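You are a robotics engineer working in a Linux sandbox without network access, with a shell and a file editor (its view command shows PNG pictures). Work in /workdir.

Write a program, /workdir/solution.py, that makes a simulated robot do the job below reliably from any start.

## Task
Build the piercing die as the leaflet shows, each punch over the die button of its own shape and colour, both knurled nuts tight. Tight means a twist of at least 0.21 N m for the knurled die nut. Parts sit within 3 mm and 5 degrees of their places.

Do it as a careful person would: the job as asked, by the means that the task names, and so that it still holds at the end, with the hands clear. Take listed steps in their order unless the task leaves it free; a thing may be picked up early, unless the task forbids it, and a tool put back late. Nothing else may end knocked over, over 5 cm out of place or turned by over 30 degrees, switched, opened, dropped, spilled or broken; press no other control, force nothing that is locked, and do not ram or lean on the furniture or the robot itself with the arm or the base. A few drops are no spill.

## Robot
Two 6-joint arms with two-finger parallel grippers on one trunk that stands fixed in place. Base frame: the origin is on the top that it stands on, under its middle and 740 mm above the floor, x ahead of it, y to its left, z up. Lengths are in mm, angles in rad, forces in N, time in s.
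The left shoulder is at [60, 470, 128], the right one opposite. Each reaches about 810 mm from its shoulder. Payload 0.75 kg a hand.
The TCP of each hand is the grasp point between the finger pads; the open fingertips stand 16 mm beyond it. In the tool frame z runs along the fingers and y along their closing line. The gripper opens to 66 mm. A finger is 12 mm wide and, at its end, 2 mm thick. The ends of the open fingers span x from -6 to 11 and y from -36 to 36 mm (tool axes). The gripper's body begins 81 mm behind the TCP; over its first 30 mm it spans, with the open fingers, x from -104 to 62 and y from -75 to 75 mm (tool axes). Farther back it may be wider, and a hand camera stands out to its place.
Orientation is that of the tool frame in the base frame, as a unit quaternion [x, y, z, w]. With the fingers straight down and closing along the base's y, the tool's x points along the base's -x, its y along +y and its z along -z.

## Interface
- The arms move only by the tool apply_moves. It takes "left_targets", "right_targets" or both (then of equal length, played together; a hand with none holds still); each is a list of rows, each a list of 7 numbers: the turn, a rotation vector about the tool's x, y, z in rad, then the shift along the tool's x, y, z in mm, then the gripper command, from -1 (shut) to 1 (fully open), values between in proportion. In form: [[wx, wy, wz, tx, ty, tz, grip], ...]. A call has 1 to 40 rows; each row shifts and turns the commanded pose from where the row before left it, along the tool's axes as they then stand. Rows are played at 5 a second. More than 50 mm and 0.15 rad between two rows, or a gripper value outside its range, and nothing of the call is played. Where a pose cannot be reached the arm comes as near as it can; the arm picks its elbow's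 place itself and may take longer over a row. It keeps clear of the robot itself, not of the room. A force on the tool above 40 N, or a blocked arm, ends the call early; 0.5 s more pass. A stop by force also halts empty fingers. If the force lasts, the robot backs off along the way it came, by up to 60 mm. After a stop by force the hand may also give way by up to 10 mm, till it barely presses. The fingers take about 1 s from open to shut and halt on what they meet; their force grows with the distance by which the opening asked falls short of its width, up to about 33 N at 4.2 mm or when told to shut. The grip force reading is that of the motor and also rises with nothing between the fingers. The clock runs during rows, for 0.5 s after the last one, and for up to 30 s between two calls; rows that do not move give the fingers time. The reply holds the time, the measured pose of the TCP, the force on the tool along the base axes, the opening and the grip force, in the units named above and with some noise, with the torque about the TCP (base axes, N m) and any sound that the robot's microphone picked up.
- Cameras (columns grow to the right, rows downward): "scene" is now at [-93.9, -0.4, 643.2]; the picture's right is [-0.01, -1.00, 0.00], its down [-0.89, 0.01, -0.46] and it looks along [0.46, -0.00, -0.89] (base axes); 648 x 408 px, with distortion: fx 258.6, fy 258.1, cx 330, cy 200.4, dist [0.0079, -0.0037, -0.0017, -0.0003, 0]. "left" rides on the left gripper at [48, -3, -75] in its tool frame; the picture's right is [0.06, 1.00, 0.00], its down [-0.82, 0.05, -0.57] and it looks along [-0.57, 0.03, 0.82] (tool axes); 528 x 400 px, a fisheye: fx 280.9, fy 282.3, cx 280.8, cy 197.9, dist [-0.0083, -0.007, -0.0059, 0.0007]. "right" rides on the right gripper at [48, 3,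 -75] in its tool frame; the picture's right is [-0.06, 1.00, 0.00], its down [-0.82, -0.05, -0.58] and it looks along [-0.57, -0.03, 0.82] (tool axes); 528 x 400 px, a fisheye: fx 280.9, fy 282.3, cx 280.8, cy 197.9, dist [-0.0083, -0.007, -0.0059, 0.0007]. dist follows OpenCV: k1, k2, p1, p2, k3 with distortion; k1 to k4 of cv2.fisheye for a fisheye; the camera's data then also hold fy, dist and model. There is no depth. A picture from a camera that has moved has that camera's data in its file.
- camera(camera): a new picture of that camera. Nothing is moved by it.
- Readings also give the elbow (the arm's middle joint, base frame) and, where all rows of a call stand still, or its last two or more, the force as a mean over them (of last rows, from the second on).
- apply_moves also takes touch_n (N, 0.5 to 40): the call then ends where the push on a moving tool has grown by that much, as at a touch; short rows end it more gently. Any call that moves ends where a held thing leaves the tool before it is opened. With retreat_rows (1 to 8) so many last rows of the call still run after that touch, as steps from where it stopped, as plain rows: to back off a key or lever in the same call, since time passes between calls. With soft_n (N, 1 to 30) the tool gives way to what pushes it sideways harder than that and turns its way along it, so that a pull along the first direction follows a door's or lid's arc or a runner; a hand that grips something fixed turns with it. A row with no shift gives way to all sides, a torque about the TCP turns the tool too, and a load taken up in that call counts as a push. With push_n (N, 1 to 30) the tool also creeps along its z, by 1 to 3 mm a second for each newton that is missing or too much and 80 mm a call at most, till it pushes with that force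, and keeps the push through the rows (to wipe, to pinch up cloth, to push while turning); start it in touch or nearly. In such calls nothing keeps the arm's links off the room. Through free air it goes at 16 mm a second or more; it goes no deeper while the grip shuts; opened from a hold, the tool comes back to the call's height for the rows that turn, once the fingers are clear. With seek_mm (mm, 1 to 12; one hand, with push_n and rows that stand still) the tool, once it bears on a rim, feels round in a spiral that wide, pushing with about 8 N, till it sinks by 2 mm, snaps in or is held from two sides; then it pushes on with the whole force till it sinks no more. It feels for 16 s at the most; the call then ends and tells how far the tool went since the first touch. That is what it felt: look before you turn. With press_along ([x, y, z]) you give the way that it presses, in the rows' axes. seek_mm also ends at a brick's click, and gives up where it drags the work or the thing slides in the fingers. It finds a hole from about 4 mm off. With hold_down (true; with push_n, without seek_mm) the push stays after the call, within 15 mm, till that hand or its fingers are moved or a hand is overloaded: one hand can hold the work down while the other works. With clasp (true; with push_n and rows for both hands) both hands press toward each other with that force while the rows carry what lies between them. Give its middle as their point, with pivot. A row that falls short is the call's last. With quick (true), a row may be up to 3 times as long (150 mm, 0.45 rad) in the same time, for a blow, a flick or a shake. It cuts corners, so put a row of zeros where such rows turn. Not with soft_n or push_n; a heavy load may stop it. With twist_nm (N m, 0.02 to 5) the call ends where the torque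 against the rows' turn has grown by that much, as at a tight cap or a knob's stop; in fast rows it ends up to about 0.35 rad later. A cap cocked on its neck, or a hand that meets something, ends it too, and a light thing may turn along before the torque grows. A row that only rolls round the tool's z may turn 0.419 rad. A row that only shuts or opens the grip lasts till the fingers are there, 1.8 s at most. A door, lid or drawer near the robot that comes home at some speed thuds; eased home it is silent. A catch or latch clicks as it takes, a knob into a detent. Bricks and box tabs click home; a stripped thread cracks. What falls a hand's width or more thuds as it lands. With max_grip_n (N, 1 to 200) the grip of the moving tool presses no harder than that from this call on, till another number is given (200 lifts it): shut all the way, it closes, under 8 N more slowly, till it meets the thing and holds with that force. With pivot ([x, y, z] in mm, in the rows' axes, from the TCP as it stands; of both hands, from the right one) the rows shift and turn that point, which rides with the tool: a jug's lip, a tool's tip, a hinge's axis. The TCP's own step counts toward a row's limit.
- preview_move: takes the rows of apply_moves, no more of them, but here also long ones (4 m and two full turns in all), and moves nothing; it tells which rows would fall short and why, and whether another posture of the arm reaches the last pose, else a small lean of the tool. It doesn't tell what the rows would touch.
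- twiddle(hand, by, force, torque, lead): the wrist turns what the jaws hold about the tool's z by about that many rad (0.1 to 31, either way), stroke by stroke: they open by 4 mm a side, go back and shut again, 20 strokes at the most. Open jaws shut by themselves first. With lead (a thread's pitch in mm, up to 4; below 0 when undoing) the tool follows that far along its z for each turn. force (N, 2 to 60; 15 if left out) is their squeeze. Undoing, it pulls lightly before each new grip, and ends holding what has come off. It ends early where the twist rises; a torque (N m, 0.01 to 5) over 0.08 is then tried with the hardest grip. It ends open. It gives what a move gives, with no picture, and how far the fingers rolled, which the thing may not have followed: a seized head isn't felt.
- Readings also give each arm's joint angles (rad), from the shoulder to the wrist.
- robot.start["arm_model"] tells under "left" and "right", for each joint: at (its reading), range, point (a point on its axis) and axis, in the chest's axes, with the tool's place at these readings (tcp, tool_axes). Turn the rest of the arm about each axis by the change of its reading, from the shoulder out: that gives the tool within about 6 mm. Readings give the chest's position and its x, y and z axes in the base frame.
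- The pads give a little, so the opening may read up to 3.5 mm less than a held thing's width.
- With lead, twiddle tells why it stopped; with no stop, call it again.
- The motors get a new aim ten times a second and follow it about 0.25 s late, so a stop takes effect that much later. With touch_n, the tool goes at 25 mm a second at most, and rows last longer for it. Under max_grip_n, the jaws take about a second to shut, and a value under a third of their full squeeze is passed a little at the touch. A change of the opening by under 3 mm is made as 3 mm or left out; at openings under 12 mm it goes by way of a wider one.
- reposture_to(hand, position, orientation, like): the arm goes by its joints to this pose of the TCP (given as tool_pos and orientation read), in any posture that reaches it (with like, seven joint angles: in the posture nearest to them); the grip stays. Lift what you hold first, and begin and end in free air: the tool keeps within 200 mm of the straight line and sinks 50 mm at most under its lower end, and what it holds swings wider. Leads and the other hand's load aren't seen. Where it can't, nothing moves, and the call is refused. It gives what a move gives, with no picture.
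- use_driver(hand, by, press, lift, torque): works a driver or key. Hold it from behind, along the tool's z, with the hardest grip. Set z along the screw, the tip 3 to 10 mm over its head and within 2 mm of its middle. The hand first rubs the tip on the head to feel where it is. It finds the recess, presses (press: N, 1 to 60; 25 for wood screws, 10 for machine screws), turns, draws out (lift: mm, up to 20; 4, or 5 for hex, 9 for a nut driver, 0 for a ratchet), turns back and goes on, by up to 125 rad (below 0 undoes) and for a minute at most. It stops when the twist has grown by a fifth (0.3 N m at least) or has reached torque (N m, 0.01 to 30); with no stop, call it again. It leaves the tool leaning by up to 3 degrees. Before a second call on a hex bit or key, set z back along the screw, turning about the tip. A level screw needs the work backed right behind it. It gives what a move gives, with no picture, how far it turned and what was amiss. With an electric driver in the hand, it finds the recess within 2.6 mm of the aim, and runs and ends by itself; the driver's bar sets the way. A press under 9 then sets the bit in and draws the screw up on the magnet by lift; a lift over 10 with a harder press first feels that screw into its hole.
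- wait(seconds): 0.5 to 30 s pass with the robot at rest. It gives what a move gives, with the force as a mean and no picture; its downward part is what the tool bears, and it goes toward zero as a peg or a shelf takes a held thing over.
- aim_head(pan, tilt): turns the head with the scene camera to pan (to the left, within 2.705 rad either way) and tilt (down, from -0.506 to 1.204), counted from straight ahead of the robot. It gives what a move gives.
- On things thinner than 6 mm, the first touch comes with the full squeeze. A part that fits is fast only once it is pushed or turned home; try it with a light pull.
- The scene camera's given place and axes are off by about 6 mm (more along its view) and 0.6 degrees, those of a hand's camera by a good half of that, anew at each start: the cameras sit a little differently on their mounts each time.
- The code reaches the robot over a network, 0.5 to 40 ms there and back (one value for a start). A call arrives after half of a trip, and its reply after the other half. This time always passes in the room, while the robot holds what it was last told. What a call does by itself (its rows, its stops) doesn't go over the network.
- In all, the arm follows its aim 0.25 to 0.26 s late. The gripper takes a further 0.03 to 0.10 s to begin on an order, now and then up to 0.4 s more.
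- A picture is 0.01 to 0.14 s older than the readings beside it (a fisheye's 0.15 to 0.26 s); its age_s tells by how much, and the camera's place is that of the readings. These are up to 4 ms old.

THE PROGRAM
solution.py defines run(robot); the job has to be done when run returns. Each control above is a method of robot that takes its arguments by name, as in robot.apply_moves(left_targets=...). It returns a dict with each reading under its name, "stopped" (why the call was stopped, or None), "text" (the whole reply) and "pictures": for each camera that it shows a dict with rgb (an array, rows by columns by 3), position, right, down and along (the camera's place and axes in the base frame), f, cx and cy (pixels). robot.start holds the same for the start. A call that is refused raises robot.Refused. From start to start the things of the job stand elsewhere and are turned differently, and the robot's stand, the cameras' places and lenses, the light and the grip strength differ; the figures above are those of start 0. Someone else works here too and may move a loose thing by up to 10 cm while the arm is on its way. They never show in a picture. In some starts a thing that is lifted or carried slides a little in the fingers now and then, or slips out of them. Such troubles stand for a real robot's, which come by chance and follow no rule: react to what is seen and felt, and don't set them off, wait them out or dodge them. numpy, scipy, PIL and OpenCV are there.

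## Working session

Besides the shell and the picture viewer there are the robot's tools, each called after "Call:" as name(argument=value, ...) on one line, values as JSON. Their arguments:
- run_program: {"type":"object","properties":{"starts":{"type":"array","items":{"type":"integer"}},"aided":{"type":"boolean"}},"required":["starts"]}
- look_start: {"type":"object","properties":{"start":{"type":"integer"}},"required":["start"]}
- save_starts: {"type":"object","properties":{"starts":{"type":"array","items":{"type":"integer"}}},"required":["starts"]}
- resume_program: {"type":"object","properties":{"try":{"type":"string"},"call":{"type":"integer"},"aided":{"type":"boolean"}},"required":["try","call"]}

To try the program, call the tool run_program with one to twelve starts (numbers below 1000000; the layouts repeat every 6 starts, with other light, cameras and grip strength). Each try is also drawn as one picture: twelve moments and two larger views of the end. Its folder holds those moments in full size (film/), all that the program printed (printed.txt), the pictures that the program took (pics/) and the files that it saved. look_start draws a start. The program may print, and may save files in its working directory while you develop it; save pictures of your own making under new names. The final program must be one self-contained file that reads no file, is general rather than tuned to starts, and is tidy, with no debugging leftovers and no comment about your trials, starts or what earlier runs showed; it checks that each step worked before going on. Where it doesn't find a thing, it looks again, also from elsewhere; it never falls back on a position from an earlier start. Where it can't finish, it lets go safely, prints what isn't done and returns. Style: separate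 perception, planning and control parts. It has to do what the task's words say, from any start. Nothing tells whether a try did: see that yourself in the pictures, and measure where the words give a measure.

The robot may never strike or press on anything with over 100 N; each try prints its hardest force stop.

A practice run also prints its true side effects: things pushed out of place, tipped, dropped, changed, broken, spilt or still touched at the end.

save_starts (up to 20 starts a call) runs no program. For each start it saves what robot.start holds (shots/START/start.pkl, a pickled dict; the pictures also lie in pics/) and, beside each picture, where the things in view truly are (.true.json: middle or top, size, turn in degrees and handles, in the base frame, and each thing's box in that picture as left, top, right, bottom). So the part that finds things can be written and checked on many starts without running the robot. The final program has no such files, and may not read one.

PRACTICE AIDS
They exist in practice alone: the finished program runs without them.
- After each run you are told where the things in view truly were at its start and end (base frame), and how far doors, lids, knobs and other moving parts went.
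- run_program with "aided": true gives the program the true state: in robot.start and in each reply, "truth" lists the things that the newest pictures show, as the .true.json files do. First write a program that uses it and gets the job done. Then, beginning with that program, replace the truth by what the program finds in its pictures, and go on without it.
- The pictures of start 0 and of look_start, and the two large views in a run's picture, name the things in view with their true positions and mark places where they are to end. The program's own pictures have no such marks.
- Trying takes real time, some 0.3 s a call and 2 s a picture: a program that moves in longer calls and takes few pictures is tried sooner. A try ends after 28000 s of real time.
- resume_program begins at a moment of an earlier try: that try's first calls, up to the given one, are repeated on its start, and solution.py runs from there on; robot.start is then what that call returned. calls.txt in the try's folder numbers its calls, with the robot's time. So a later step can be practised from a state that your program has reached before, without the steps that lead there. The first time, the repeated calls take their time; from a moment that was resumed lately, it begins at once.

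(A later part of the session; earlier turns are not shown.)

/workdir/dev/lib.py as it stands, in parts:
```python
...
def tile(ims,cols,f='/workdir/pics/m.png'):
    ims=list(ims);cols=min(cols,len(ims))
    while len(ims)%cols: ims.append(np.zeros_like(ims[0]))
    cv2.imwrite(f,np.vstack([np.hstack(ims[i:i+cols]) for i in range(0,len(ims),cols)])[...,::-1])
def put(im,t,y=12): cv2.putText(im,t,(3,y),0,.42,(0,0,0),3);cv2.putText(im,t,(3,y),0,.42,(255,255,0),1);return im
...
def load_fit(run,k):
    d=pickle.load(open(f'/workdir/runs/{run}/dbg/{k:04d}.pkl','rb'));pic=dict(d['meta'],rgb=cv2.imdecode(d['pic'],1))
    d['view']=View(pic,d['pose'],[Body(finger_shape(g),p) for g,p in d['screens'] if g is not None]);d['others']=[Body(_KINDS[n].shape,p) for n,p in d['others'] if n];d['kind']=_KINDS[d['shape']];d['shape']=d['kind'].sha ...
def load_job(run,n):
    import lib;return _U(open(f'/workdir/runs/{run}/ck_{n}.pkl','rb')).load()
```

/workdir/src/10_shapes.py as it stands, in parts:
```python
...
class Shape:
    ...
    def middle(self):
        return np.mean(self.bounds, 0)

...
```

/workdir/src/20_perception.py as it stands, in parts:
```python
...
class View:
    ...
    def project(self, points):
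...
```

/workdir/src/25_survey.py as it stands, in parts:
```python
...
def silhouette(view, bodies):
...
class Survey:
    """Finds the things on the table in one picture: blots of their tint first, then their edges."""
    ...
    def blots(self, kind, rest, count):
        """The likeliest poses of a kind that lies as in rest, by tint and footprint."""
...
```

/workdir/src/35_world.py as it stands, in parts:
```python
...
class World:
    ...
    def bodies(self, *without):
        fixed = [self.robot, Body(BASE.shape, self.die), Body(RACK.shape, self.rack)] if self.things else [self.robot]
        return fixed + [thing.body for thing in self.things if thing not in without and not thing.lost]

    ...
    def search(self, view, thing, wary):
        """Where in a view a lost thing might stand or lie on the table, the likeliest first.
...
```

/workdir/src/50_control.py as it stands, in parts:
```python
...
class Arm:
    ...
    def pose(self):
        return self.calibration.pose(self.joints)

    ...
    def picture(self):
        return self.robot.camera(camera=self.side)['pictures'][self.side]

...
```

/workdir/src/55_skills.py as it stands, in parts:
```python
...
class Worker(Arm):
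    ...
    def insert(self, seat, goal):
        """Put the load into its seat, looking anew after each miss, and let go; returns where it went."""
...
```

```bash
cd /workdir && cat src/55_skills.py
```

```text
TIPS = (TIP_X, 0, TIP_Z)
PAD_OVERHANG = 1.2
RUBS = (1.5, 3, 4.5, 6)
# Where a part is landed, try by try, from where its seat is seen to be.
LANDINGS = [(0, 0)] * 3 + polygon(2.6, 5)[[0, 2, 4, 1, 3]].tolist()
# Where each arm first looks at the die from: sideways offset, distance, yaw and lean of the hand.
FIRST_LOOKS = ((0, 210, -45, 0), (0, 170, 0, 0), (30, 170, -90, 0), (40, 170, -90, -15),
               (0, 170, -135, 0), (0, 170, -45, 15), (-20, 165, -90, 0))


class Worker(Arm):
    """An arm that finds its way over the table, and takes and fits parts."""

    def __init__(self, robot, side):
        super().__init__(robot, side)
        self.sign = 1 if side == 'left' else -1
        self.world = self.hold = None
        self.parked = False

    # ------------------------------------------------------------ getting about

    def outline(self, swing=0.0):
        """Points on the hand and its load, which may swing so far about the closing line."""
        points = [hand_points(round(self.gap))]
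        for angle in {-swing, 0, swing} if self.load else ():
            points.append(load_points(self.load.kind, about(shift(*TIPS), (0, 0, 0, 0, angle, 0)) @ self.held))
        return np.vstack(points)

    def reach(self, target):
        """Go to target over all that is in the way; returns False, without moving, if there is no way."""
        chart = Chart(self.world.bodies(self.load))
        for swing in (0.5, 0.25, 0.0) if self.load else (0.0,):
            for route in islice(routes(self.calibration, self.pose, target, chart, self.outline(swing)), 8):
                if self.can_follow(route):
                    self.parked = False
                    self.calibration.new_visit()
                    self.follow(route)
                    return True
        return False

    def travel(self, target):
        if not self.reach(target):
            raise Setback(f'the {self.side} arm finds no way')

    def park(self):
        if not self.parked:
            self.travel(planar(300, 380 * self.sign, 0, 260) @ DOWN)
            self.parked = True

    def withdraw(self):
        start = self.pose
        self.move(shift(z=8) @ start, 4)
        self.move(drawn_in(self.calibration, shift(z=40) @ start, 0.985))

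    # ------------------------------------------------------------------ looking

    def peer_at(self, point, reach, yaw, lean=0):
        """Bring the camera to look at a point; yaw and lean are in degrees.  Returns whether it could."""
        target = drawn_in(self.calibration, looking_at(point, reach, self.sign * yaw * DEG, lean * DEG))
        points = carry(target, self.outline())
        target = shift(z=max(0, Chart(self.world.bodies()).shortfall(points, TRANSIT_MARGIN) + 12)) @ target
        return posture(self.calibration, target) is not None and pole_gap(points) > 15 and self.reach(target)

    def get_bearings(self):
        """Learn how the camera sits on the hand and how the arm errs, by looking at the die from all round."""
        world, sights = self.world, 0
        self.calibration = Calibration(self.kinematics, world.die)
        for aside, reach, yaw, lean in FIRST_LOOKS:
            if self.peer_at(carry(world.die, (0, 0, BASE_TOP)) + (0, aside * self.sign, 0), reach, yaw, lean):
                if not sights:
                    self.measure_mount()
                picture = self.picture()
                if world.sight_die(self, picture):
                    sights += 1
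                    world.weigh_pins(self.view(picture))
        if sights < 3:
            raise Setback(f'the {self.side} camera does not find the die')
        world.orient_die()

    def measure_mount(self):
        pictures = []
        for opening in (40, 20, OPEN_GAP):
            self.grip(opening)
            pictures.append((self.picture(), self.gap))
        self.mount = find_mount(pictures, self.mount)

    def look_round(self):
        """A new view, with the arm's bearings renewed if the die is in it."""
        picture = self.picture()
        self.world.sight_die(self, picture)
        return self.view(picture)

    def look_at(self, thing):
        pose = self.world.examine(self, self.picture(), thing)
        if pose is None:
            raise thing.lose('is not where it was')
        return pose

    def look_over(self, thing, hold, height):
        """Hover above a grasp and look at the thing."""
        target = drawn_in(self.calibration, shift(z=height) @ thing.pose @ hold, 0.975)
        if distance(self.pose, target) < 60 and np.linalg.norm(to_twist(invert(self.pose) @ target)[3:]) < 0.15:
            self.move(target)
        else:
            self.travel(target)
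        self.grip(grip_opening(thing.kind))
        return self.look_at(thing)

    # ------------------------------------------------------- taking and leaving

    @property
    def foot(self):
        """The middle of the load's underside, in the tool's frame."""
        return self.held[:3, 3]

    def bearing(self, pose):
        """The tool's pose that brings the load to pose."""
        return pose @ invert(self.held)

    def planner(self):
        return Planner({self.side: self.calibration}, self.load.kind, self.world.bodies(self.load), self.world.table_top)

    def close_on(self, thing):
        self.relax()
        self.grip(0)
        trace('gap', self.gap)  #dev
        if not self.holds(thing.kind.width):
            self.grip(grip_opening(thing.kind))
            raise thing.lose('is not between the fingers')

    def take(self, thing, hold):
        """Close on a thing that has just been looked at, and lift it clear."""
        kind = thing.kind
        grasp = self.look_over(thing, hold, 24) @ hold
        self.settle(shift(z=24) @ grasp, TIPS, (1.2, 1.2, 4, 0.03, 0.03, 0.03), 2)
        self.move(shift(z=3) @ grasp, 6)
        grasp = self.look_at(thing) @ hold
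        self.settle(grasp, TIPS, (0.8, 0.8, 0.8, 0.02, 0.02, 0.015), 4)
        trace_arm(self, 'grasp', grasp, TIPS)  #dev
        strayed = to_twist(shift(*np.negative(TIPS)) @ invert(self.pose) @ grasp @ shift(*TIPS))
        self.close_on(thing)
        self.load, self.hold, self.calibration.payload = thing, hold, kind.mass
        self.held = about(shift(*TIPS), strayed * (1, 0, 1, 0, 1, not kind.closings)) @ invert(hold)
        self.carry_load()
        self.world.examine_load(self, self.picture(), fresh=True)
        self.draw_out(15)

    def draw_out(self, more):
        """Draw the load straight up until it is free, and so much more."""
        start, depth = self.pose, self.world.depth_of(self.load)
        if depth > 2 and not self.glide(shift(z=depth + 3) @ start, self.foot, (0.5, 0.5, 1.5, 0.012, 0.012, 0.012), 7, 24):
            raise Setback(f'the {self.load.kind.name} does not come out')
        self.move(shift(z=depth + more) @ start)

    def let_go(self):
        """Open the fingers a little, if they are closed on something."""
        self.relax()
        self.drop_load()
        if self.gap > self.opening + 3:
            self.grip(self.gap + 12.5)

    def set_down(self, goal):
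        """Put the load on the table."""
        thing = self.load
        self.travel(self.bearing(shift(z=25) @ goal))
        self.world.examine_load(self, self.picture())
        self.move(self.bearing(shift(z=5) @ goal), 6)
        self.settle(self.bearing(shift(z=4) @ goal), self.foot, (2, 2, 2, 0.008, 0.008, 0.03), 3)
        self.glide(self.bearing(shift(z=-2.5) @ goal), self.foot, (2, 2, 1, 0.01, 0.01, 0.03), 2.5, 2)
        trace_arm(self, 'set down', self.bearing(goal), self.foot)  #dev
        self.let_go()
        thing.pose, thing.seen_by = goal, None
        self.withdraw()

    def get_clear(self):
        """After a setback: leave the load on a free spot, or else on whatever is under it, and back away."""
        with suppress(Setback):
            if self.load:
                self.draw_out(10)
                for place in self.planner().resting_places(self.side, invert(self.held)):
                    with suppress(Setback):
                        if self.load:
                            self.set_down(place)
        with suppress(Setback):
            if self.load:
                lowest = carry(self.load.pose, self.load.kind.shape.corners)[:, 2].min()
                self.glide(shift(z=-lowest) @ self.pose, self.foot, (2, 2, 1, 0.02, 0.02, 0.03), 6, 2)
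        if self.load:
            self.load.lose('was left')
        with suppress(Setback):
            self.let_go()
        with suppress(Setback):
            self.withdraw()

    # ------------------------------------------------------------------ fitting

    def grasp_serves(self, seat, goal):
        """Whether the load can still be fitted as it now sits in the fingers."""
        slid = to_twist(self.hold @ self.held)
        if np.linalg.norm(slid[:3]) < 3 and np.linalg.norm(slid[3:]) < 4 * DEG:
            return True
        if seat.kind is NUT and tilt(self.bearing(goal) @ DOWN) > 8 * DEG:
            return False
        return np.isfinite(self.planner().cost(self.side, shift(z=seat.release + 1.5) @ goal, invert(self.held)))

    def take_aim(self, seat, goal):
        """Look at the die and the load; returns the goal, moved along with the parts that guide it."""
        picture = self.picture()
        self.world.examine_load(self, picture)
        if not self.grasp_serves(seat, goal):
            raise Setback(f'the {seat.kind.name} has slid too far in the fingers')
        self.world.sight_die(self, picture)
        return self.world.play(self.view(picture), seat) @ goal

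    def approach(self, seat, goal):
        """Carry the load to some way above its seat; returns the goal as seen from there."""
        above = shift(z=seat.entry + 22) @ goal
        if not seat.kind.long:
            self.travel(self.bearing(above))
            return self.take_aim(seat, goal)
        across = self.world.die[:3, 1] * np.sign(self.world.die[0, 1])
        self.travel(self.bearing(shift(*(45 * across)) @ above))
        aim = self.take_aim(seat, goal)
        self.move(self.bearing(shift(*(45 * across)) @ above))
        self.move(self.bearing(shift(z=seat.entry + 22) @ aim))
        return aim

    def poise(self, seat, goal, aim):
        """Hold the load level, a little above its seat; returns the goal as seen from there."""
        lean = 0.012 if seat.kind.long else 0.02
        for _ in range(4):
            target = self.bearing(shift(z=seat.entry + 7) @ aim)
            self.move(target, 6)
            self.settle(target, self.foot, (1.5, 1.5, 2.5, lean / 2, lean / 2, 0.015), 3)
            aim = self.take_aim(seat, goal)
            off = to_twist(invert(shift(z=seat.entry + 7) @ aim) @ self.load.pose)
            if np.abs(off / (3, 3, 3.5, lean, lean, 0.04)).max() < 1:
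                break
        return aim

    def land(self, seat, aim):
        """Bring the load down on the mouth of its seat with a light push; returns whether it went in."""
        rim, long = shift(z=seat.entry) @ aim, seat.kind.long
        tolerance = (0.35, 0.35, 0.5, *[0.015 if long else 0.025] * 2, 0.004 if long else 0.012)
        self.line_up(self.bearing(rim), self.foot, tolerance, 3)
        self.sink(self.foot, rim[2, 3] + 3.2, 4)
        self.line_up(self.bearing(rim), self.foot, tolerance, 16)
        trace_arm(self, 'lined', self.bearing(rim), self.foot)  #dev
        return self.sink_in(seat, aim)

    def sink_in(self, seat, aim):
        rim, bite = aim[2, 3] + seat.entry, 4.2 if seat.release else 6
        self.sink(self.foot, rim - bite, 5)
        trace_arm(self, 'sunk', self.bearing(shift(z=seat.entry) @ aim), self.foot)  #dev
        return self.height(self.foot) < rim - (1.8 if seat.kind is NUT else 0.68 * bite)

    def jiggle(self, kind, radius):
        self.rub(self.foot, radius, radius * (0.003 if kind.long else 0.02) * bool(kind.turns))
        trace('rubbed', radius)  #dev

    def feel_for(self, seat, aim, radii):
        """Rub the load round on the mouth of its seat; returns whether it went in."""
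        for radius in radii:
            self.jiggle(seat.kind, radius)
            if self.sink_in(seat, aim):
                return True
        return False

    def lower(self, seat, aim):
        """Guide the load down its seat, jiggling it where it hangs; returns whether it is seen to be far enough."""
        found = np.clip(to_twist(invert(aim) @ self.load.pose), -1.5, 1.5)
        goal = self.bearing(shift(z=seat.release or -2) @ aim @ from_twist(found * (0.5, 0.5, 0, 0, 0, 0.5)))
        for radius in RUBS[1:]:
            self.glide(goal, self.foot, (0.6, 0.6, 1, 0.012, 0.012, 0.005 if seat.kind.long else 0.012), 6, 8)
            trace_arm(self, 'down', self.bearing(aim), self.foot)  #dev
            if not seat.release + 3 < self.height(self.foot) - aim[2, 3] < seat.entry - 8:
                break
            self.jiggle(seat.kind, radius)
        self.relax()
        picture = self.picture()
        self.world.examine_load(self, picture)
        self.world.sight_die(self, picture)
        trace('HOME?', show(invert(aim) @ self.load.pose))  #dev
        return (self.load.pose - aim)[2, 3] < seat.release + 4 and tilt(self.load.pose) < 6 * DEG

    def catch_thread(self):
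        """Give a nut on its stud a part turn; less of one if it sits askew in the fingers and would wobble."""
        self.roll(min(self.roll_room(1), 0.05 / max(tilt(self.held @ DOWN), 0.03)), self.foot)
        trace_nut(self, 'caught')  #dev
        return True

    def insert(self, seat, goal):
        """Put the load into its seat, looking anew after each miss, and let go; returns where it went."""
        aim = self.approach(seat, goal)
        for attempt, aside in enumerate(LANDINGS):
            aim = self.poise(seat, goal, aim)
            radii = RUBS[:1 if seat.kind.tall else 2 + attempt]
            if self.land(seat, shift(*aside) @ aim) or self.feel_for(seat, aim, radii):
                if self.catch_thread() if seat.kind is NUT else self.lower(seat, aim):
                    self.let_go()
                    return aim
            trace('MISS', attempt)  #dev
            self.draw_out(6)
        if seat.kind.keyed:
            # A keyed shank looks much the same an eighth of a turn on, so that is tried next.
            self.held = self.held @ turn(z=np.pi / 4)
        raise Setback(f'the {seat.kind.name} does not go in')

    def press_home(self, goal):
        """Press a button down with both fingertips, one on each side of its hole; returns whether it is home."""
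        axes = frame(self.pose[:3, :3])
        corner = np.add(TIPS, (np.clip(-60 * axes[2, 0], -4, 4), 0, PAD_OVERHANG))
        on_top = shift(*carry(goal, (0, 0, 20))) @ axes @ shift(*-corner)
        home = carry(on_top, corner)[2]
        self.move(shift(z=15) @ on_top, 5)
        self.grip(17.5)
        self.line_up(shift(z=5) @ on_top, corner, (0.7, 0.7, 1, 0.05, 0.05, 0.05), 6)
        self.sink(corner, home, 5)
        for force in (10, 16, 21, 25, 29, 33):
            self.press(on_top, corner, force)
            trace_arm(self, f'home {force}', on_top, corner)  #dev
            proud = self.height(corner) - home
            if proud < (0.4 if force < 29 else 1.5):
                break
        self.relax()
        return proud < 2.2

    def grip_nut(self, nut, rolled):
        """Take a new grip on a nut on its stud, with the hand rolled so far."""
        self.let_go()
        self.roll(rolled - self.rolled, TIPS)
        self.settle(self.round_nut(nut), TIPS, (0.7, 0.7, 1.2, 0.02, 0.02, 0.03), 5)
        trace_arm(self, 'round nut', self.round_nut(nut), TIPS)  #dev
        self.close_on(nut)

    def round_nut(self, nut, rise=0.0):
        return hand_at(planar(*nut.pose[:2, 3], heading(self.pose), nut.pose[2, 3] + 10 + rise))

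    def wind(self, end, wanted, twists):
        """Roll on toward end, the slower the stiffer it goes; returns whether the twist has got to be the wanted one.

        Fingers that slip can't give that much, so somewhat less is asked the longer the nut has been stiff.
        """
        step, track = 0.06, [(self.rolled, carry(self.pose, TIPS))]
        while end - self.rolled > 0.06 and len(track) < 80:
            stop = self.roll(min(step, end - self.rolled), TIPS)
            trace_nut(self, 'wind', self.twist > STIFF_TWIST and len(track) % 4 == 1)  #dev
            track.append((self.rolled, carry(self.pose, TIPS)))
            walked = max(np.linalg.norm(track[-1][1] - tips) for rolled, tips in track if self.rolled - rolled < 0.5)
            if stop or walked > 3 or not self.holds(NUT.width):
                trace('WALKED', stop, walked)  #dev
                break
            twists.append(self.twist)
            bar = max(LEAST_TWIST, wanted - 0.004 * sum(twist > STIFF_TWIST for twist in twists))
            if sum(twist > bar for twist in twists[-6:]) >= 2:
                return True
            step = np.clip((bar + 0.05 - self.twist) / 1.2, 0.04, 0.35)
        return False

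    def tighten(self, nut, twist, run, ease):
        """Run a nut down its stud, stroke by stroke; returns whether it took the twist."""
        nut.pose = self.world.play(self.look_round(), nut.seat) @ self.world.die @ nut.seat.place
        self.grip(grip_opening(NUT))
        self.settle(self.round_nut(nut, 24), TIPS, (1.2, 1.2, 4, 0.02, 0.02, 0.03), 2)
        self.move(self.round_nut(nut, 2), 6)
        first, last = self.rolled - self.roll_room(-1), self.rolled + self.roll_room(1)
        trace('stroke', first, last)  #dev
        if last - first < 0.7:
            raise Setback('there is no room to turn the nut')
        twists, firm = [], False
        while run > 0.3 and not firm:
            self.grip_nut(nut, first)
            self.sink(TIPS, self.height(TIPS) - 2, 3)
            firm = self.wind(min(last, first + run), twist, twists)
            run -= max(self.rolled - first, (last - first) / 2)
            trace_nut(self, 'turned', True)  #dev
        strokes = int(np.ceil(ease / (last - first))) if firm else 0
        for _ in range(strokes):
            self.grip_nut(nut, last)
            self.roll(-ease / strokes, TIPS)
            trace_nut(self, 'eased', True)  #dev
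        self.let_go()
        self.withdraw()
        return firm
```

```bash
cd /workdir && cat dev/lg.py dev/hooks.py dev/lib.py dev/x_drop.py dev/x_dropall.py; ls runs/024_start13 | head -30; python3 dev/lg.py 024_start13 286 324 | cut -c1-260
```

```text
"""python3 dev/lg.py RUN [from] [to] [all] : compact log"""
import sys,re
run=sys.argv[1];a=int(sys.argv[2]) if len(sys.argv)>2 else 0;b=int(sys.argv[3]) if len(sys.argv)>3 else 10**9;full=len(sys.argv)>4
n=0
for l in open(f'/workdir/runs/{run}/log.txt'):
    m=re.match(r'(\d+) ',l)
    if m:n=int(m[1])
    elif not l.startswith('<run') and 'Error' not in l: continue
    if not a<=n<=b: continue
    if not full and re.search(r' fit#\d+ (die|free|held) .*?(0\.[5-9]\d*|1\.0) \d+ \[',l): continue
    if not full and re.search(r'^\d+ (  trim|  load stayed|glide|confirms|examine)|fit#\d+ (?!seated|die|held).* 0\.[6-9]\d* \d+ \[',l): continue
    l=re.sub(r'-0\. ','0 ',l);l=re.sub(r'(\d)\.(?=[ \]])',r'\1',l);l=re.sub(r'\s+',' ',l).replace('[ ','[').replace(' ]',']').replace("'stops so far: 0', ",'').replace('-0]','0]')
    print(l[:260])

# ---- dev hooks
import pickle as _pk, time as _tm, os as _os, traceback as _tb
np.set_printoptions(precision=2,suppress=True,linewidth=200)
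_SAID=set();_LOG=[None];_SPY=[None];_T0=_tm.time();_NF=[0]
def show(M): return np.r_[M[:3,3],np.degrees(vector_of(M[:3,:3]))].round(1)
class Spy:
    def __init__(s,robot,n=0): s._r=robot;s.start=robot.start;s.Refused=robot.Refused;s.n=n;s.truth=None;s.t=0
    def __getattr__(s,k):
        f=getattr(s._r,k)
        def g(**a):
            try: r=f(**a)
            except s.Refused as e: trace('REFUSED',k,e);raise
            s.n+=1;s.truth=r.get('truth',s.truth);s.t=r.get('time_s',s.t)
            if k=='preview_move' and 'every row' not in r['text']: trace('preview',r['text'][:200])
            return r
        return g
def trace(*a):
    if _SPY[0] is None:
        if _os.environ.get('TRACE'): print(*a)
        return
    if _LOG[0] is None:_LOG[0]=open('log.txt','w',buffering=1)
    _LOG[0].write(f'{_SPY[0].n} '+' '.join(str(x) for x in a)+'\n')
def tell(r): return [l for l in r['text'].splitlines() if not any(l.startswith(k) for k in('time_s','left_','right_','chest','head pan','left joints','right joints','truth'))]
def trace_arm(a,tag,target,point):
    trace(tag,carry(a.pose,point)-carry(target,point),np.degrees(vector_of(a.pose[:3,:3]@target[:3,:3].T)).round(1),'lead',((a.aim-a.joints)*1e3).round().astype(int),'F',np.round(a.reply[a.side+'_force']).astype(int))
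def trace_fit(tag,view,shape,expected,fit,others):
    if _SPY[0] is None: return
    _NF[0]+=1;d=to_twist(frame(fit.pose[:3,:3]@expected[:3,:3].T,carry(fit.pose,shape.middle)-carry(expected,shape.middle)));d[3:]/=DEG
    trace(f'fit#{_NF[0]}',tag,round(fit.quality,2),fit.count,d.round(1))
    _os.makedirs('dbg',exist_ok=True)
    _pk.dump(dict(tag=tag,pic=cv2.imencode('.png',view.picture['rgb'])[1],meta={k:v for k,v in view.picture.items() if k!='rgb'},pose=view.pose,expected=expected,fit=fit.pose,q=fit.quality,shape=_name(shape),screens=[(getattr(b.shape,'gap',None),b.pose) for b in view.screens],others=[(_name(b.shape),b.pose) for b in others],n=_SPY[0].n),open(f'dbg/{_NF[0]:04d}.pkl','wb'))
_KINDS={k.name:k for k in [BASE,RACK,*STOCK]};_SEATS=[s for ss in STEPS for s in ss]
def _name(shape): return next((n for n,k in _KINDS.items() if k.shape is shape),None)
_fs=finger_shape
def finger_shape(gap):
    s=_fs(gap);s.gap=gap;return s
class _P(_pk.Pickler):
    def persistent_id(s,o):
        if isinstance(o,Spy): return ('robot',)
        if isinstance(o,type) and globals().get(o.__name__) is o: return ('g',o.__name__)
        if isinstance(o,Kind): return ('k',o.name)
        if isinstance(o,Seat): return ('s',[i for i,x in enumerate(_SEATS) if x is o][0])
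class _U(_pk.Unpickler):
    def persistent_load(s,p): return _SPY[0] if p[0]=='robot' else globals()[p[1]] if p[0]=='g' else _KINDS[p[1]] if p[0]=='k' else _SEATS[p[1]]
def checkpoint(job,name):
    if _SPY[0] is None: return
    for t in _SPY[0].truth or ():
        if t['centre'][2]>24 and abs(t['centre'][0]-job.world.die[0,3])<25 and abs(t['centre'][1]-job.world.die[1,3])<110 and t['name'] not in _SAID: _SAID.add(t['name']);trace('TRUTH',t['name'],t['centre'],t['foot_top_z'],t['yaw'],t['tilt'])
    trace('CHECKPOINT',name,f'robot {_SPY[0].t:.0f}s real {_tm.time()-_T0:.0f}s');_P(open(f'ck_{_SPY[0].n}.pkl','wb')).dump(job)
    if STOP_AT and name.startswith(STOP_AT): raise KeyboardInterrupt
_run=run
def run(robot):
    try:
        if RESUME:
            _SPY[0]=Spy(robot,int(RESUME.split('_')[-1][:-4]));job=_U(open(RESUME,'rb')).load();RESUMED(job)
        else:
            _SPY[0]=Spy(robot);_run(_SPY[0])
    except KeyboardInterrupt: pass
    except Exception: trace(_tb.format_exc());print(_tb.format_exc()[-400:])
    trace('END',f'robot {_SPY[0].t:.0f}s real {_tm.time()-_T0:.0f}s');print('END',_SPY[0].n,f'{_tm.time()-_T0:.0f}s')
def RESUMED(job): job.build();job.finish()
def trace_nut(a,tag,truth=False):
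    if _SPY[0] is None: return
    t=''
    if truth and _SPY[0].truth is not None:
        a.picture();p=carry(a.pose,TIPS);t=[(t['name'][-4:],t['centre'],t['foot_top_z'],t['yaw'],t['tilt']) for t in _SPY[0].truth or () if 'nut' in t['name'] and abs(t['centre'][1]-p[1])<30 or 'shoe' in t['name']]
    trace(tag,carry(a.pose,TIPS).round(1),'roll',a.joints[5].round(2),'lag',round((a.aim-a.joints)[5]*1e3),'twist',round(a.twist,2),'F',np.round(a.reply[a.side+'_force']).astype(int),a.gap,[l for l in tell(a.reply) if 'stops so far' not in l] or '',t)
"""dev helper: loads all src modules into one namespace"""
import glob as _g, pickle, sys, time
for _f in sorted(_g.glob('/workdir/src/*.py')): exec(compile(open(_f).read(),_f,'exec'))
exec(open('/workdir/dev/hooks.py').read());RESUME=STOP_AT=None
np.set_printoptions(precision=2,suppress=True,linewidth=200)
def overlay(view,bodies,s=2,others=()):
    im=cv2.resize(view.picture['rgb'],None,fx=s,fy=s,interpolation=cv2.INTER_CUBIC)
    for b in bodies:
        seen=view.edges_of(b[0],b[1],[o for o in [*bodies,*others] if o is not b])
        for u in seen.pixels: cv2.circle(im,tuple(np.round(((u+.5)*s-.5)*8).astype(int)),6,(255,0,255),-1,cv2.LINE_AA,3)
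    return im
def crop(view,body,others=(),size=260,margin=12,extra=()):
    lo,hi=body[0].bounds;c=np.array([[x,y,z] for x in(lo[0],hi[0]) for y in(lo[1],hi[1]) for z in(lo[2],hi[2])])
    uv=np.clip(view.project(carry(body[1],c)),0,(527,399) if view.image.shape[1]==528 else (647,407));m=(uv.min(0)+uv.max(0))/2;r=(uv.max(0)-uv.min(0)).max()/2+margin;s=size/(2*r)
    im=cv2.warpAffine(view.picture['rgb'],np.array([[s,0,size/2-s*m[0]],[0,s,size/2-s*m[1]]]),(size,size),flags=cv2.INTER_CUBIC)
    for b,col in [(body,(255,0,255))]+[(e,(0,255,255)) for e in extra]:
        for u in view.edges_of(b[0],b[1],[o for o in (*others,body) if o is not b and o[1] is not b[1]]).pixels: cv2.circle(im,tuple(np.round(((u-m)*s+size/2)*8).astype(int)),6,col,-1,cv2.LINE_AA,3)
    return im
def tile(ims,cols,f='/workdir/pics/m.png'):
    ims=list(ims);cols=min(cols,len(ims))
    while len(ims)%cols: ims.append(np.zeros_like(ims[0]))
    cv2.imwrite(f,np.vstack([np.hstack(ims[i:i+cols]) for i in range(0,len(ims),cols)])[...,::-1])
def put(im,t,y=12): cv2.putText(im,t,(3,y),0,.42,(0,0,0),3);cv2.putText(im,t,(3,y),0,.42,(255,255,0),1);return im
def rtool(r,h): return frame(quaternion_rotation(r[h+'_orientation']),r[h+'_tool_pos'])
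def show(M): return np.r_[M[:3,3],np.degrees(vector_of(M[:3,:3]))].round(2)

def load_fit(run,k):
    d=pickle.load(open(f'/workdir/runs/{run}/dbg/{k:04d}.pkl','rb'));pic=dict(d['meta'],rgb=cv2.imdecode(d['pic'],1))
    d['view']=View(pic,d['pose'],[Body(finger_shape(g),p) for g,p in d['screens'] if g is not None]);d['others']=[Body(_KINDS[n].shape,p) for n,p in d['others'] if n];d['kind']=_KINDS[d['shape']];d['shape']=d['kind'].shape;return d
def load_job(run,n):
    import lib;return _U(open(f'/workdir/runs/{run}/ck_{n}.pkl','rb')).load()
_DROPPED=set();_RNG=np.random.default_rng(int(abs(hash(_os.getcwd()))%1000))
_ONLY=globals().get('_ONLY')
_follow=Arm.follow;_reach=Worker.reach;_IN=[False]
def _reach2(self,target):
    _IN[0]=True
    try: return _reach(self,target)
    finally: _IN[0]=False
def _follow2(self,poses):
    t=self.load
    if _IN[0] and t and id(t) not in _DROPPED and (not _ONLY or any(o in t.kind.name for o in _ONLY)):
        _DROPPED.add(id(t));k=int(_RNG.integers(3,9))
        _follow(self,poses[:k])
        trace('SABOTAGE',t.kind.name,k,show(t.pose))
        self.robot.apply_moves(**{self.side+'_targets':[[0,0,0,0,0,0,min(1,2*(self.gap+6)/66-1)]]*3})
        self._play([self.aim]*3)
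    _follow(self,poses)
Arm.follow=_follow2;Worker.reach=_reach2
_find=Job.find
def _find2(self,thing):
    key={'pillar':'die pillar','spring':'pillar spring','nut':'nut','stripper':'stripper','punch plate':'punch plate','top shoe':'shoe'}.get(thing.kind.name) or thing.kind.name.replace(' b',' die b').replace(' p',' piercing p')
    self.scene()
    trace('TRUE',[(t['centre'],t['yaw'],t['tilt']) for t in _SPY[0].truth or () if key in t['name']],'die',show(self.world.die))
    _find(self,thing)
    trace('FOUND',thing.kind.name,thing.middle.round(),round(tilt(thing.pose)/DEG),show(thing.pose))
Job.find=_find2
_RNG=np.random.default_rng(int.from_bytes(_os.urandom(2),'big'))
_follow=Arm.follow;_ARM=[False]
def _follow2(self,poses):
    t=self.load
    if _ARM[0] and t:
        _ARM[0]=False;k=int(_RNG.integers(3,9))
        _follow(self,poses[:k])
        trace('SABOTAGE',t.kind.name,k,show(t.pose))
        self.robot.apply_moves(**{self.side+'_targets':[[0,0,0,0,0,0,min(1,2*(self.gap+6)/66-1)]]*3})
        self._play([self.aim]*3)
    _follow(self,poses)
Arm.follow=_follow2
def _key(kind): return {'pillar':'die pillar','spring':'pillar spring','nut':'nut','stripper':'stripper','punch plate':'punch plate','top shoe':'shoe'}.get(kind.name) or kind.name.replace(' b',' die b').replace(' p',' piercing p')
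def _run(robot):
    job=Job(robot);job.prepare();W=job.world
    order=[t for t in W.things if t.kind.name not in ('punch plate','top shoe')]
    order.sort(key=lambda t:(not t.kind.tall,t.kind.long))
    for t in order:
        seat=next(s for s in _SEATS if s.kind is t.kind)
        try:
            if t.lost: job.find(t)
            leg=job.fetch(t,seat);a=job.arms[leg.side];_ARM[0]=True
            a.travel(a.bearing(shift(z=seat.entry+22)@leg.goal))
        except Setback as s:
            trace('SETBACK',s);_ARM[0]=False;job.get_clear()
        if not t.lost: continue
        job.scene()
        trace('TRUE',[(x['centre'],x['yaw'],x['tilt']) for x in _SPY[0].truth or () if _key(t.kind) in x['name']],'die',show(W.die))
        checkpoint(job,'find '+t.kind.name)
        _g=SEARCH_GRID;globals()['SEARCH_GRID']=_g[:0]
        try:
            job.find(t);trace('FOUND',t.kind.name,t.middle.round(),round(tilt(t.pose)/DEG),round(np.degrees(np.arctan2(t.pose[1,2],t.pose[0,2]))))
        except Setback as s: trace('NOTFOUND',s);t.pose=shift(900,0,0);t.lost=False
        checkpoint(job,'found '+t.kind.name)
calls.txt
ck_101.pkl
ck_135.pkl
ck_143.pkl
ck_172.pkl
ck_177.pkl
ck_208.pkl
ck_213.pkl
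ck_249.pkl
ck_254.pkl
ck_288.pkl
ck_322.pkl
ck_356.pkl
ck_387.pkl
ck_400.pkl
ck_405.pkl
ck_434.pkl
ck_439.pkl
ck_471.pkl
ck_476.pkl
ck_507.pkl
ck_512.pkl
ck_541.pkl
ck_546.pkl
ck_580.pkl
ck_585.pkl
ck_96.pkl
dbg
film
film.png
288 TRUE [([164.0, -225.0, 9.0], -143.0, 82)] die [143.3 52.9 0 0 0 90.2] 
288 CHECKPOINT find diamond punch robot 400s real 408s 
289 search diamond punch [150 -213 25] t0 m0.20 q0.50; [169 -225 9] t83 m0.11 q0.87; [171 -229 9] t83 m0.11 q0.59; [205 -240 25] t0 m0.07 q0.45; 
289 fit#57 search diamond punch 0.5 0 [77.4 -75 -116.8 -0.4 0.2 -90.3] 
293 fit#59 berth diamond punch 0.3 121 [-0.3 2.8 8.2 -1.5 -1.6 0.4] 
293 search diamond punch [147 -214 25] t0 m0.15 q0.32; [148 -205 9] t83 m0.04 q0.23; [150 -205 9] t83 m0.03 q0.20; 
293 fit#60 search diamond punch 0.32 0 [74.4 -75.3 -116.8 -0.4 0.2 -83.6] 
296 fit#62 berth diamond punch 0.33 148 [10.6 -8.4 4.8 1.7 0 0.2] 
296 search diamond punch [153 -209 25] t0 m0.26 q0.40; [142 -207 9] t83 m0.02 q0.22; 
296 fit#63 search diamond punch 0.4 0 [80.4 -71.1 -116.8 -0.4 0.3 -95.2] 
299 fit#64 die 0.0 0 [0 0 0 0 0 0] 
299 fit#65 berth diamond punch 0.31 120 [-0.9 -5.2 -2.3 0.7 -0.6 0.1] 
299 search diamond punch [153 -209 25] t0 m0.20 q0.31; [169 -222 9] t83 m0.06 q0.51; [143 -215 9] t83 m0.03 q0.23; 
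299 fit#66 search diamond punch 0.31 0 [79.8 -71.1 -116.8 -0.4 0.3 -93.5] 
302 fit#67 die 0.0 0 [0 0 0 0 0 0] 
302 fit#68 berth diamond punch 0.3 119 [0.2 -4.5 -3.5 0.4 0.2 -0.1] 
302 search diamond punch [159 -222 25] t0 m0.23 q0.31; [166 -195 9] t83 m0.05 q0.25; [164 -196 9] t83 m0.05 q0.24; 
302 fit#69 search diamond punch 0.31 0 [86.2 -83.4 -116.8 -0.4 0.2 -89.1] 
305 fit#71 berth diamond punch 0.31 118 [-12 -4.1 15.9 0 -3.8 0.2] 
305 search diamond punch [147 -209 25] t0 m0.13 q0.31; [148 -205 9] t83 m0.04 q0.26; [175 -212 9] t83 m0.03 q0.39; [179 -211 9] t83 m0.03 q0.25; 
305 fit#72 search diamond punch 0.31 0 [74 -71.1 -116.8 -0.4 0.2 -86.2] 
308 search diamond punch [157 -208 25] t0 m0.18 q0.46; [-88 63 25] t0 m0.16 q0.47; [-96 71 9] t83 m0.11 q0.51; [-87 72 9] t83 m0.10 q0.45; 
308 fit#73 search diamond punch 0.46 0 [84.1 -70.1 -116.8 -0.4 0.3 -93.8] 
311 fit#75 berth diamond punch 0.31 129 [-13.1 -2 15.9 1.2 -0.2 -0.2] 
311 search diamond punch [148 -214 25] t0 m0.15 q0.32; [386 238 9] t83 m0.14 q0.43; [343 189 25] t0 m0.14 q0.42; [389 237 9] t83 m0.10 q0.31; 
311 fit#76 search diamond punch 0.32 0 [74.8 -75.3 -116.8 -0.4 0.2 -84.7] 
314 fit#78 berth diamond punch 0.34 136 [11.7 -7.3 5 0.8 3.4 0] 
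314 search diamond punch [152 -210 25] t0 m0.25 q0.38; [411 125 25] t0 m0.15 q0.45; [379 439 9] t83 m0.07 q0.30; [135 -207 9] t83 m0.06 q0.21; 
314 fit#79 search diamond punch 0.38 0 [79.5 -71.2 -116.8 -0.4 0.2 -91.1] 
319 fit#80 die 0.0 0 [0 0 0 0 0 0] 
319 fit#81 berth diamond punch 0.31 120 [-0.9 -5.5 -2.3 0.7 0.1 -0.1] 
319 search diamond punch [153 -209 25] t0 m0.18 q0.28; [402 86 25] t0 m0.12 q0.37; [141 -216 9] t83 m0.07 q0.24; [135 -209 9] t83 m0.06 q0.19; 
319 fit#82 search diamond punch 0.28 0 [80 -71 -116.8 -0.4 0.3 -94.7] 
322 fit#84 berth diamond punch 0.31 110 [-0.4 0.3 1.4 0 0 0] 
322 search diamond punch [150 -215 25] t0 m0.12 q0.31; [148 -205 9] t83 m0.06 q0.21; [331 416 25] t0 m0.06 q0.16; [154 -204 9] t83 m0.06 q0.20; 
322 fit#85 search diamond punch 0.31 0 [77.5 -76.7 -116.8 -0.4 0.2 -85.5] 
322 NOTFOUND the diamond punch is nowhere to be seen 
322 CHECKPOINT found diamond punch robot 465s real 486s 
323 leg cross punch right final 2.0 [74 -221.9 64 6.6 -8.5 75] 
```

```bash
cd /workdir && cat > /tmp/a.py <<'E'
import sys;sys.path.insert(0,'dev')
from lib import *
ims=[]
for k in (57,60,63,66,69,72):
    d=load_fit('024_start13',k);v=d['view']
    p=v.project(np.array([164.,-225,9]));s=3
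    im=cv2.warpAffine(v.picture['rgb'],np.array([[s,0,200-s*p[0]],[0,s,200-s*p[1]]]),(400,400),flags=cv2.INTER_CUBIC)
    ims.append(put(im,str(k)))
tile(ims,3)
E
python3 /tmp/a.py
```

```text
(no output)
```

View /workdir/pics/m.png

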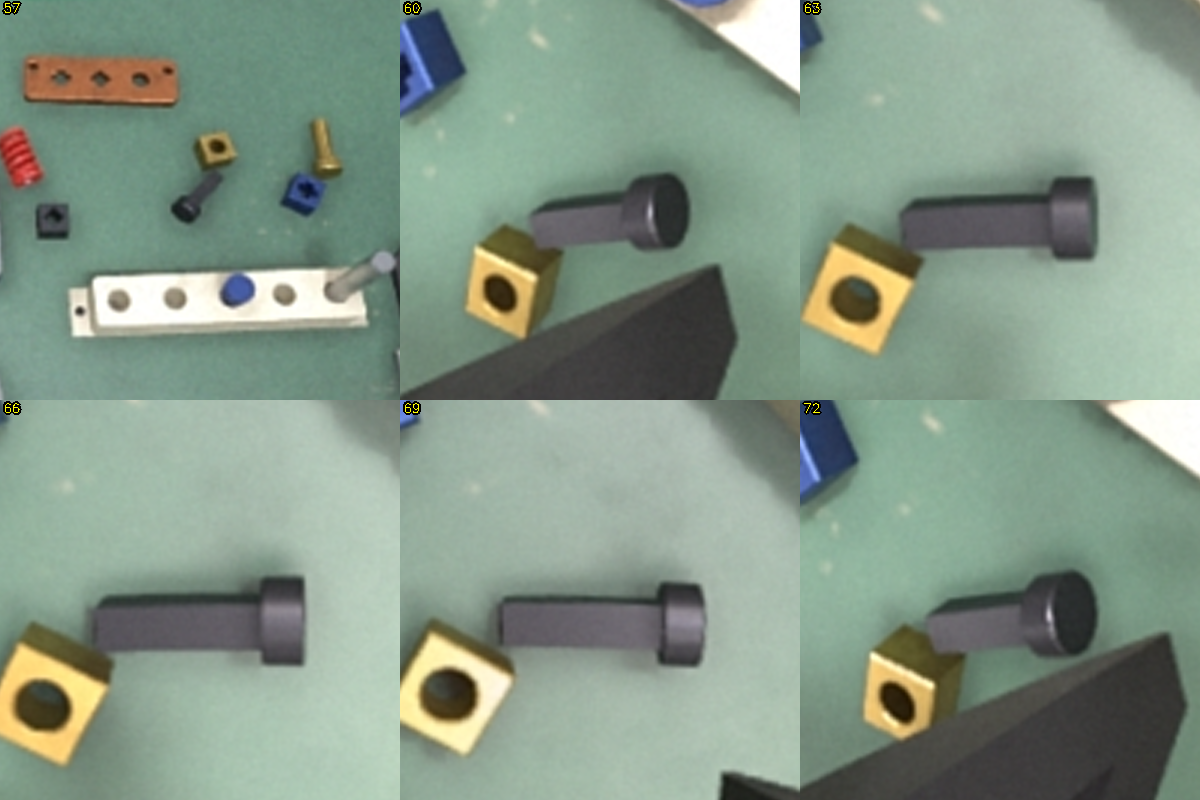

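```bash
cd /workdir && cat > /tmp/a.py <<'E'
import sys;sys.path.insert(0,'dev')
from lib import *
job=load_job('024_start13',288);W=job.world
th=next(t for t in W.things if t.lost);print(th.kind.name)
ims=[]
for k in (57,63,66):
    d=load_fit('024_start13',k);v=d['view']
    S=Survey(v,W.bodies())
    p=v.project(np.array([164.,-225,9]));s=3
    M=np.array([[s,0,150-s*p[0]],[0,s,150-s*p[1]]])
    ims.append(put(cv2.warpAffine(v.picture['rgb'],M,(300,300)),str(k)))
    for a in (S.shares['dark'],S.shares['thing'],S.open):
        ims.append(np.dstack([cv2.warpAffine(np.uint8(np.clip(a,0,1)*255),M,(300,300))]*3))
    for b in S.blots(th.kind,th.kind.falls[0],3): print(k,b.middle.round(),round(b.merit,2),np.degrees(np.arctan2(b.pose[1,2],b.pose[0,2])).round())
tile(ims,4)
E
python3 /tmp/a.py
```

```text
diamond punch
57 [ 165. -225.    9.] 0.28 138.0
57 [-80.  70.   9.] 0.25 168.0
57 [ 140. -215.    9.] 0.22 0.0
63 [ 165. -222.    9.] 0.37 122.0
63 [ 142. -210.    9.] 0.33 0.0
63 [368. 440.   9.] 0.33 61.0
66 [ 165. -222.    9.] 0.42 122.0
66 [ 142. -210.    9.] 0.37 0.0
66 [378. 400.   9.] 0.27 61.0
```

View /workdir/pics/m.png

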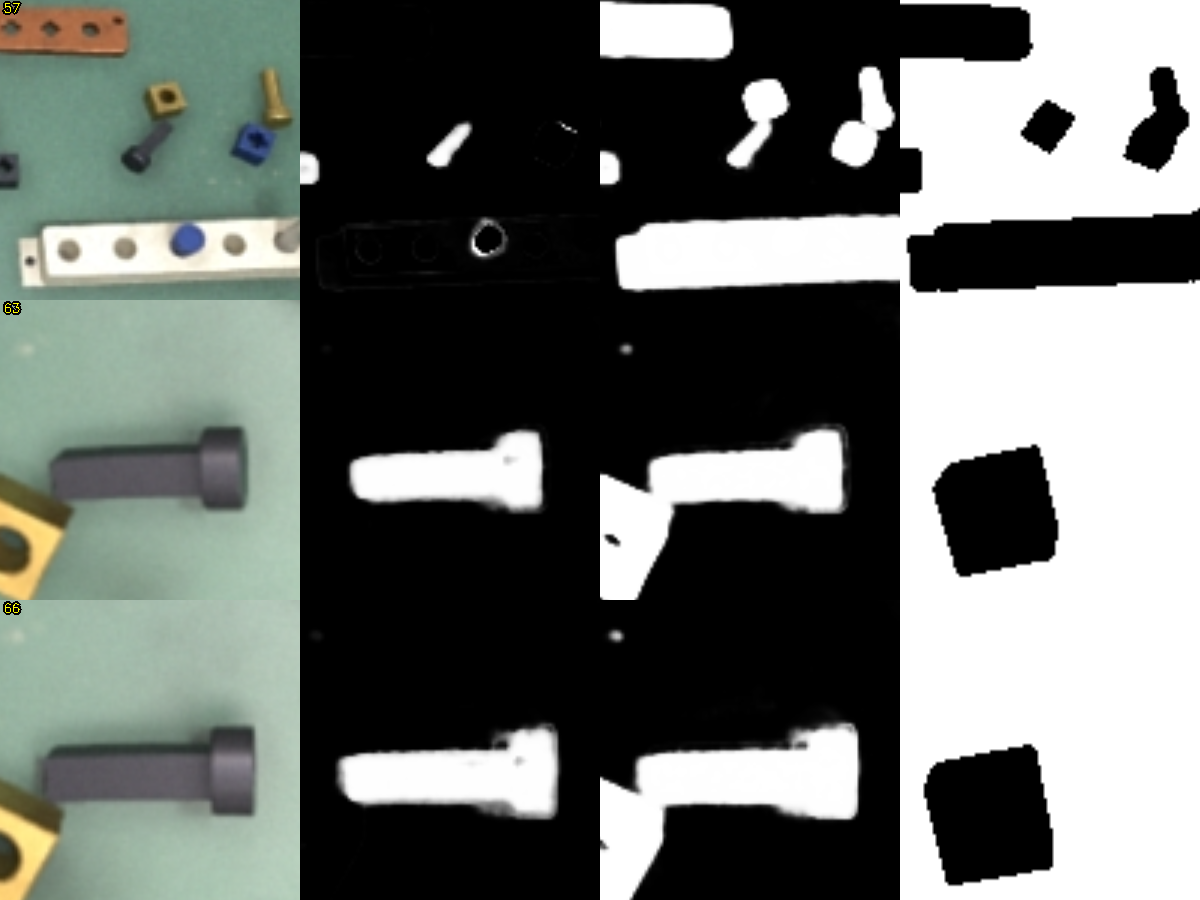

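```bash
cd /workdir && cat dev/t_rack.py | head -30; grep -h "SETBACK" runs/01[6-9]*/log.txt runs/02[0-3]*/log.txt | cut -d' ' -f2- | sort | uniq -c | sort -rn | head -20; for r in runs/01[89]* runs/02[0-3]*; do echo $r $(tail -1 $r/log.txt); done; nproc
```

```text
import sys;sys.path.insert(0,'/workdir/dev')
from lib import *
import json,glob
def pic(f):
    d=json.load(open(f[:-4]+'.json'));d['rgb']=cv2.imread(f)[...,::-1].copy();return d
ims=[];errs=[]
for n in range(30):
    st=pickle.load(open(f'/workdir/shots/{n}/start.pkl','rb'));T=json.load(open(glob.glob(f'/workdir/shots/{n}/pics/*scene.true.json')[0]))
    T=T if isinstance(T,list) else T.get('things',T)
    v=View(st['pictures']['scene']);W=World([Kinematics(st,s).shoulder for s in('left','right')]);W.survey(v)
    die={0:(140,50),1:(140,50),2:(160,0),3:(160,0),4:(160,50),5:(160,-50)}[n%6]
    P=np.array([t['centre'][:2] for t in T if 'piercing punch' in t['name'] or 'die pillar' in t['name']])
    if len(P)<5: print(n,'hidden');continue
    yaw=wrap(heading(W.die)-np.pi/2,np.pi);rel=(rotation_of((0,0,-yaw))@(W.rack-W.die)[:3,3])[:2]+die
    e=rel-(P.max(0)+P.min(0))/2;errs.append(e);print(n,e.round(1),end=' | ')
    for t in W.things:
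        q=min(T,key=lambda s:np.linalg.norm(np.array(s["centre"][:2])-((rotation_of((0,0,-yaw))@(t.middle-W.die[:3,3]))[:2]+die)));d=np.linalg.norm(np.array(q["centre"][:2])-((rotation_of((0,0,-yaw))@(t.middle-W.die[:3,3]))[:2]+die))
        if t.lost or d>7 or not all(w in q["name"] for w in t.kind.name.split()): print("\n  BAD",n,t.kind.name,q["name"],round(d),t.lost)
    if np.abs(e).max()>7: ims.append(put(crop(v,Body(RACK.shape,W.rack),size=420),str(n)))
if ims: tile(ims[:6],3)
      8 SETBACK the left arm was stopped: out of reach
      7 SETBACK the nut cannot be taken to its place from where it seems to be
      6 SETBACK the pillar is not where it was
      6 SETBACK the pillar cannot be taken to its place from where it seems to be
      6 SETBACK the cross punch does not go in
      6 SETBACK no arm gets to the nut
      4 SETBACK the pillar has slipped out of the fingers
      2 SETBACK the top shoe does not go in
      2 SETBACK the fingers have slipped off the nut
      1 SETBACK the stripper has slid too far in the fingers
      1 SETBACK the stripper does not go in
      1 SETBACK the spring has slipped
      1 SETBACK the right arm was stopped: stopped in row 6 (right hand): the held thing left the tool; the commanded pose is now the measured one
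      1 SETBACK the right arm was stopped: out of reach
      1 SETBACK the punch plate has slid too far in the fingers
      1 SETBACK the diamond punch has slipped
      1 SETBACK the diamond punch does not go in
      1 SETBACK the cross punch is nowhere to be seen
      1 SETBACK the cross punch is not where it was
      1 SETBACK the cross punch has slid too far in the fingers
runs/018_start0 1036 END robot 1260s real 1336s
runs/018_start1 1513 END robot 1717s real 2639s
runs/018_start2 441 END robot 518s real 514s
runs/018_start3 1422 END robot 1598s real 2048s
runs/018_start4 835 END robot 924s real 963s
runs/018_start5 1648 END robot 1856s real 2662s
runs/019_start7 2076 END robot 2500s real 3230s
runs/019_start9 1776 END robot 2169s real 3355s
runs/020_start6 2655 END robot 2996s real 3514s
runs/020_start8 1619 END robot 2016s real 3255s
runs/021_start10 1984 END robot 2286s real 3579s
runs/021_start11 1355 END robot 1479s real 1523s
runs/022_start11 900 END robot 0s real 96s
runs/023_start12 358 END robot 909s real 1542s
runs/023_start14 202 END robot 425s real 531s
2
```

```bash
cd /workdir && cat > /tmp/a.py <<'E'
import sys;sys.path.insert(0,'dev')
from lib import *
import glob,re
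def share(S,W,t):
    v=S.view;others=W.bodies(t)
    m=silhouette(v,[t.body])*(1-silhouette(v,others))
    return (m*S.shares[t.kind.tint]).sum()/(m.sum()+1e-6),m.sum(),(m*S.shares['thing']).sum()/(m.sum()+1e-6)
for run in ('024_start13','024_start15'):
    L=open(f'runs/{run}/log.txt').read()
    for n in re.findall(r'(\d+) CHECKPOINT find',L):
        k=int(re.search(rf'\n{int(n)+1} fit#(\d+) search',L)[1]) if re.search(rf'\n{int(n)+1} fit#(\d+) search',L) else None
        if not k: continue
        W=load_job(run,int(n)).world;v=load_fit(run,k)['view'];S=Survey(v,W.bodies())
        print(run[-2:],n,' '.join(f"{t.kind.name[:3]}{t.kind.name.split()[-1][0]}:{s[0]:.2f}/{s[1]:.0f}" for t in W.things if not t.lost for s in [share(S,W,t)] if s[0]<0.62))
E
python3 /tmp/a.py
```

```text
13 96 diab:0.61/153 roup:0.00/0 diap:0.00/0 crop:0.00/0 tops:0.60/1528
13 135 diab:0.60/153 roup:0.00/0 diap:0.00/0 crop:0.00/0 tops:0.61/1528
13 172 roup:0.00/0 diap:0.00/0 crop:0.00/0 tops:0.61/1528
13 208 diab:0.61/153 roup:0.00/0 diap:0.00/0 crop:0.00/0 tops:0.62/1528
13 249 diap:0.00/0 crop:0.00/0 tops:0.61/1528
13 288 roub:0.21/143 diab:0.61/153 crop:0.00/0 tops:0.62/1528
13 356 roub:0.21/143 diab:0.60/153 diap:0.00/0 tops:0.62/1528
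13 400 diap:0.00/0 crop:0.00/0
13 434 diap:0.00/0 crop:0.00/0 tops:0.61/1528
13 471 diab:0.51/133 diap:0.00/0 crop:0.00/0 tops:0.62/1528
13 507 diab:0.45/133 diap:0.00/0 crop:0.00/0
13 541 diab:0.48/133 diap:0.00/0 crop:0.00/0 tops:0.62/1528 nutn:0.59/119
13 580 diab:0.51/133 diap:0.00/0 crop:0.00/0 nutn:0.61/119
15 159 diab:0.39/228 roup:0.17/15 diap:0.49/14 nutn:0.60/199
15 196 diab:0.38/228 roup:0.18/15 diap:0.51/14 nutn:0.60/199
15 227 diab:0.38/228 roup:0.17/15 diap:0.49/14 nutn:0.59/199
15 266 diab:0.38/228 diap:0.53/14 nutn:0.60/199
15 302 diab:0.39/228
15 341 diab:0.37/228 diap:0.47/175 nutn:0.62/199
15 375 diab:0.38/228 sprs:0.55/350 diap:0.49/175 nutn:0.59/199
15 409 diap:0.47/175 nutn:0.61/199
15 443 pilp:0.00/457 diab:0.39/231 diap:0.49/175 nutn:0.61/199
15 479 pilp:0.00/422 diab:0.39/231 diap:0.50/175 nutn:0.62/199
15 513 pilp:0.00/422 diab:0.38/231 diap:0.52/175
15 575 pilp:0.00/422 diab:0.39/231 diap:0.49/175 nutn:0.00/0
```

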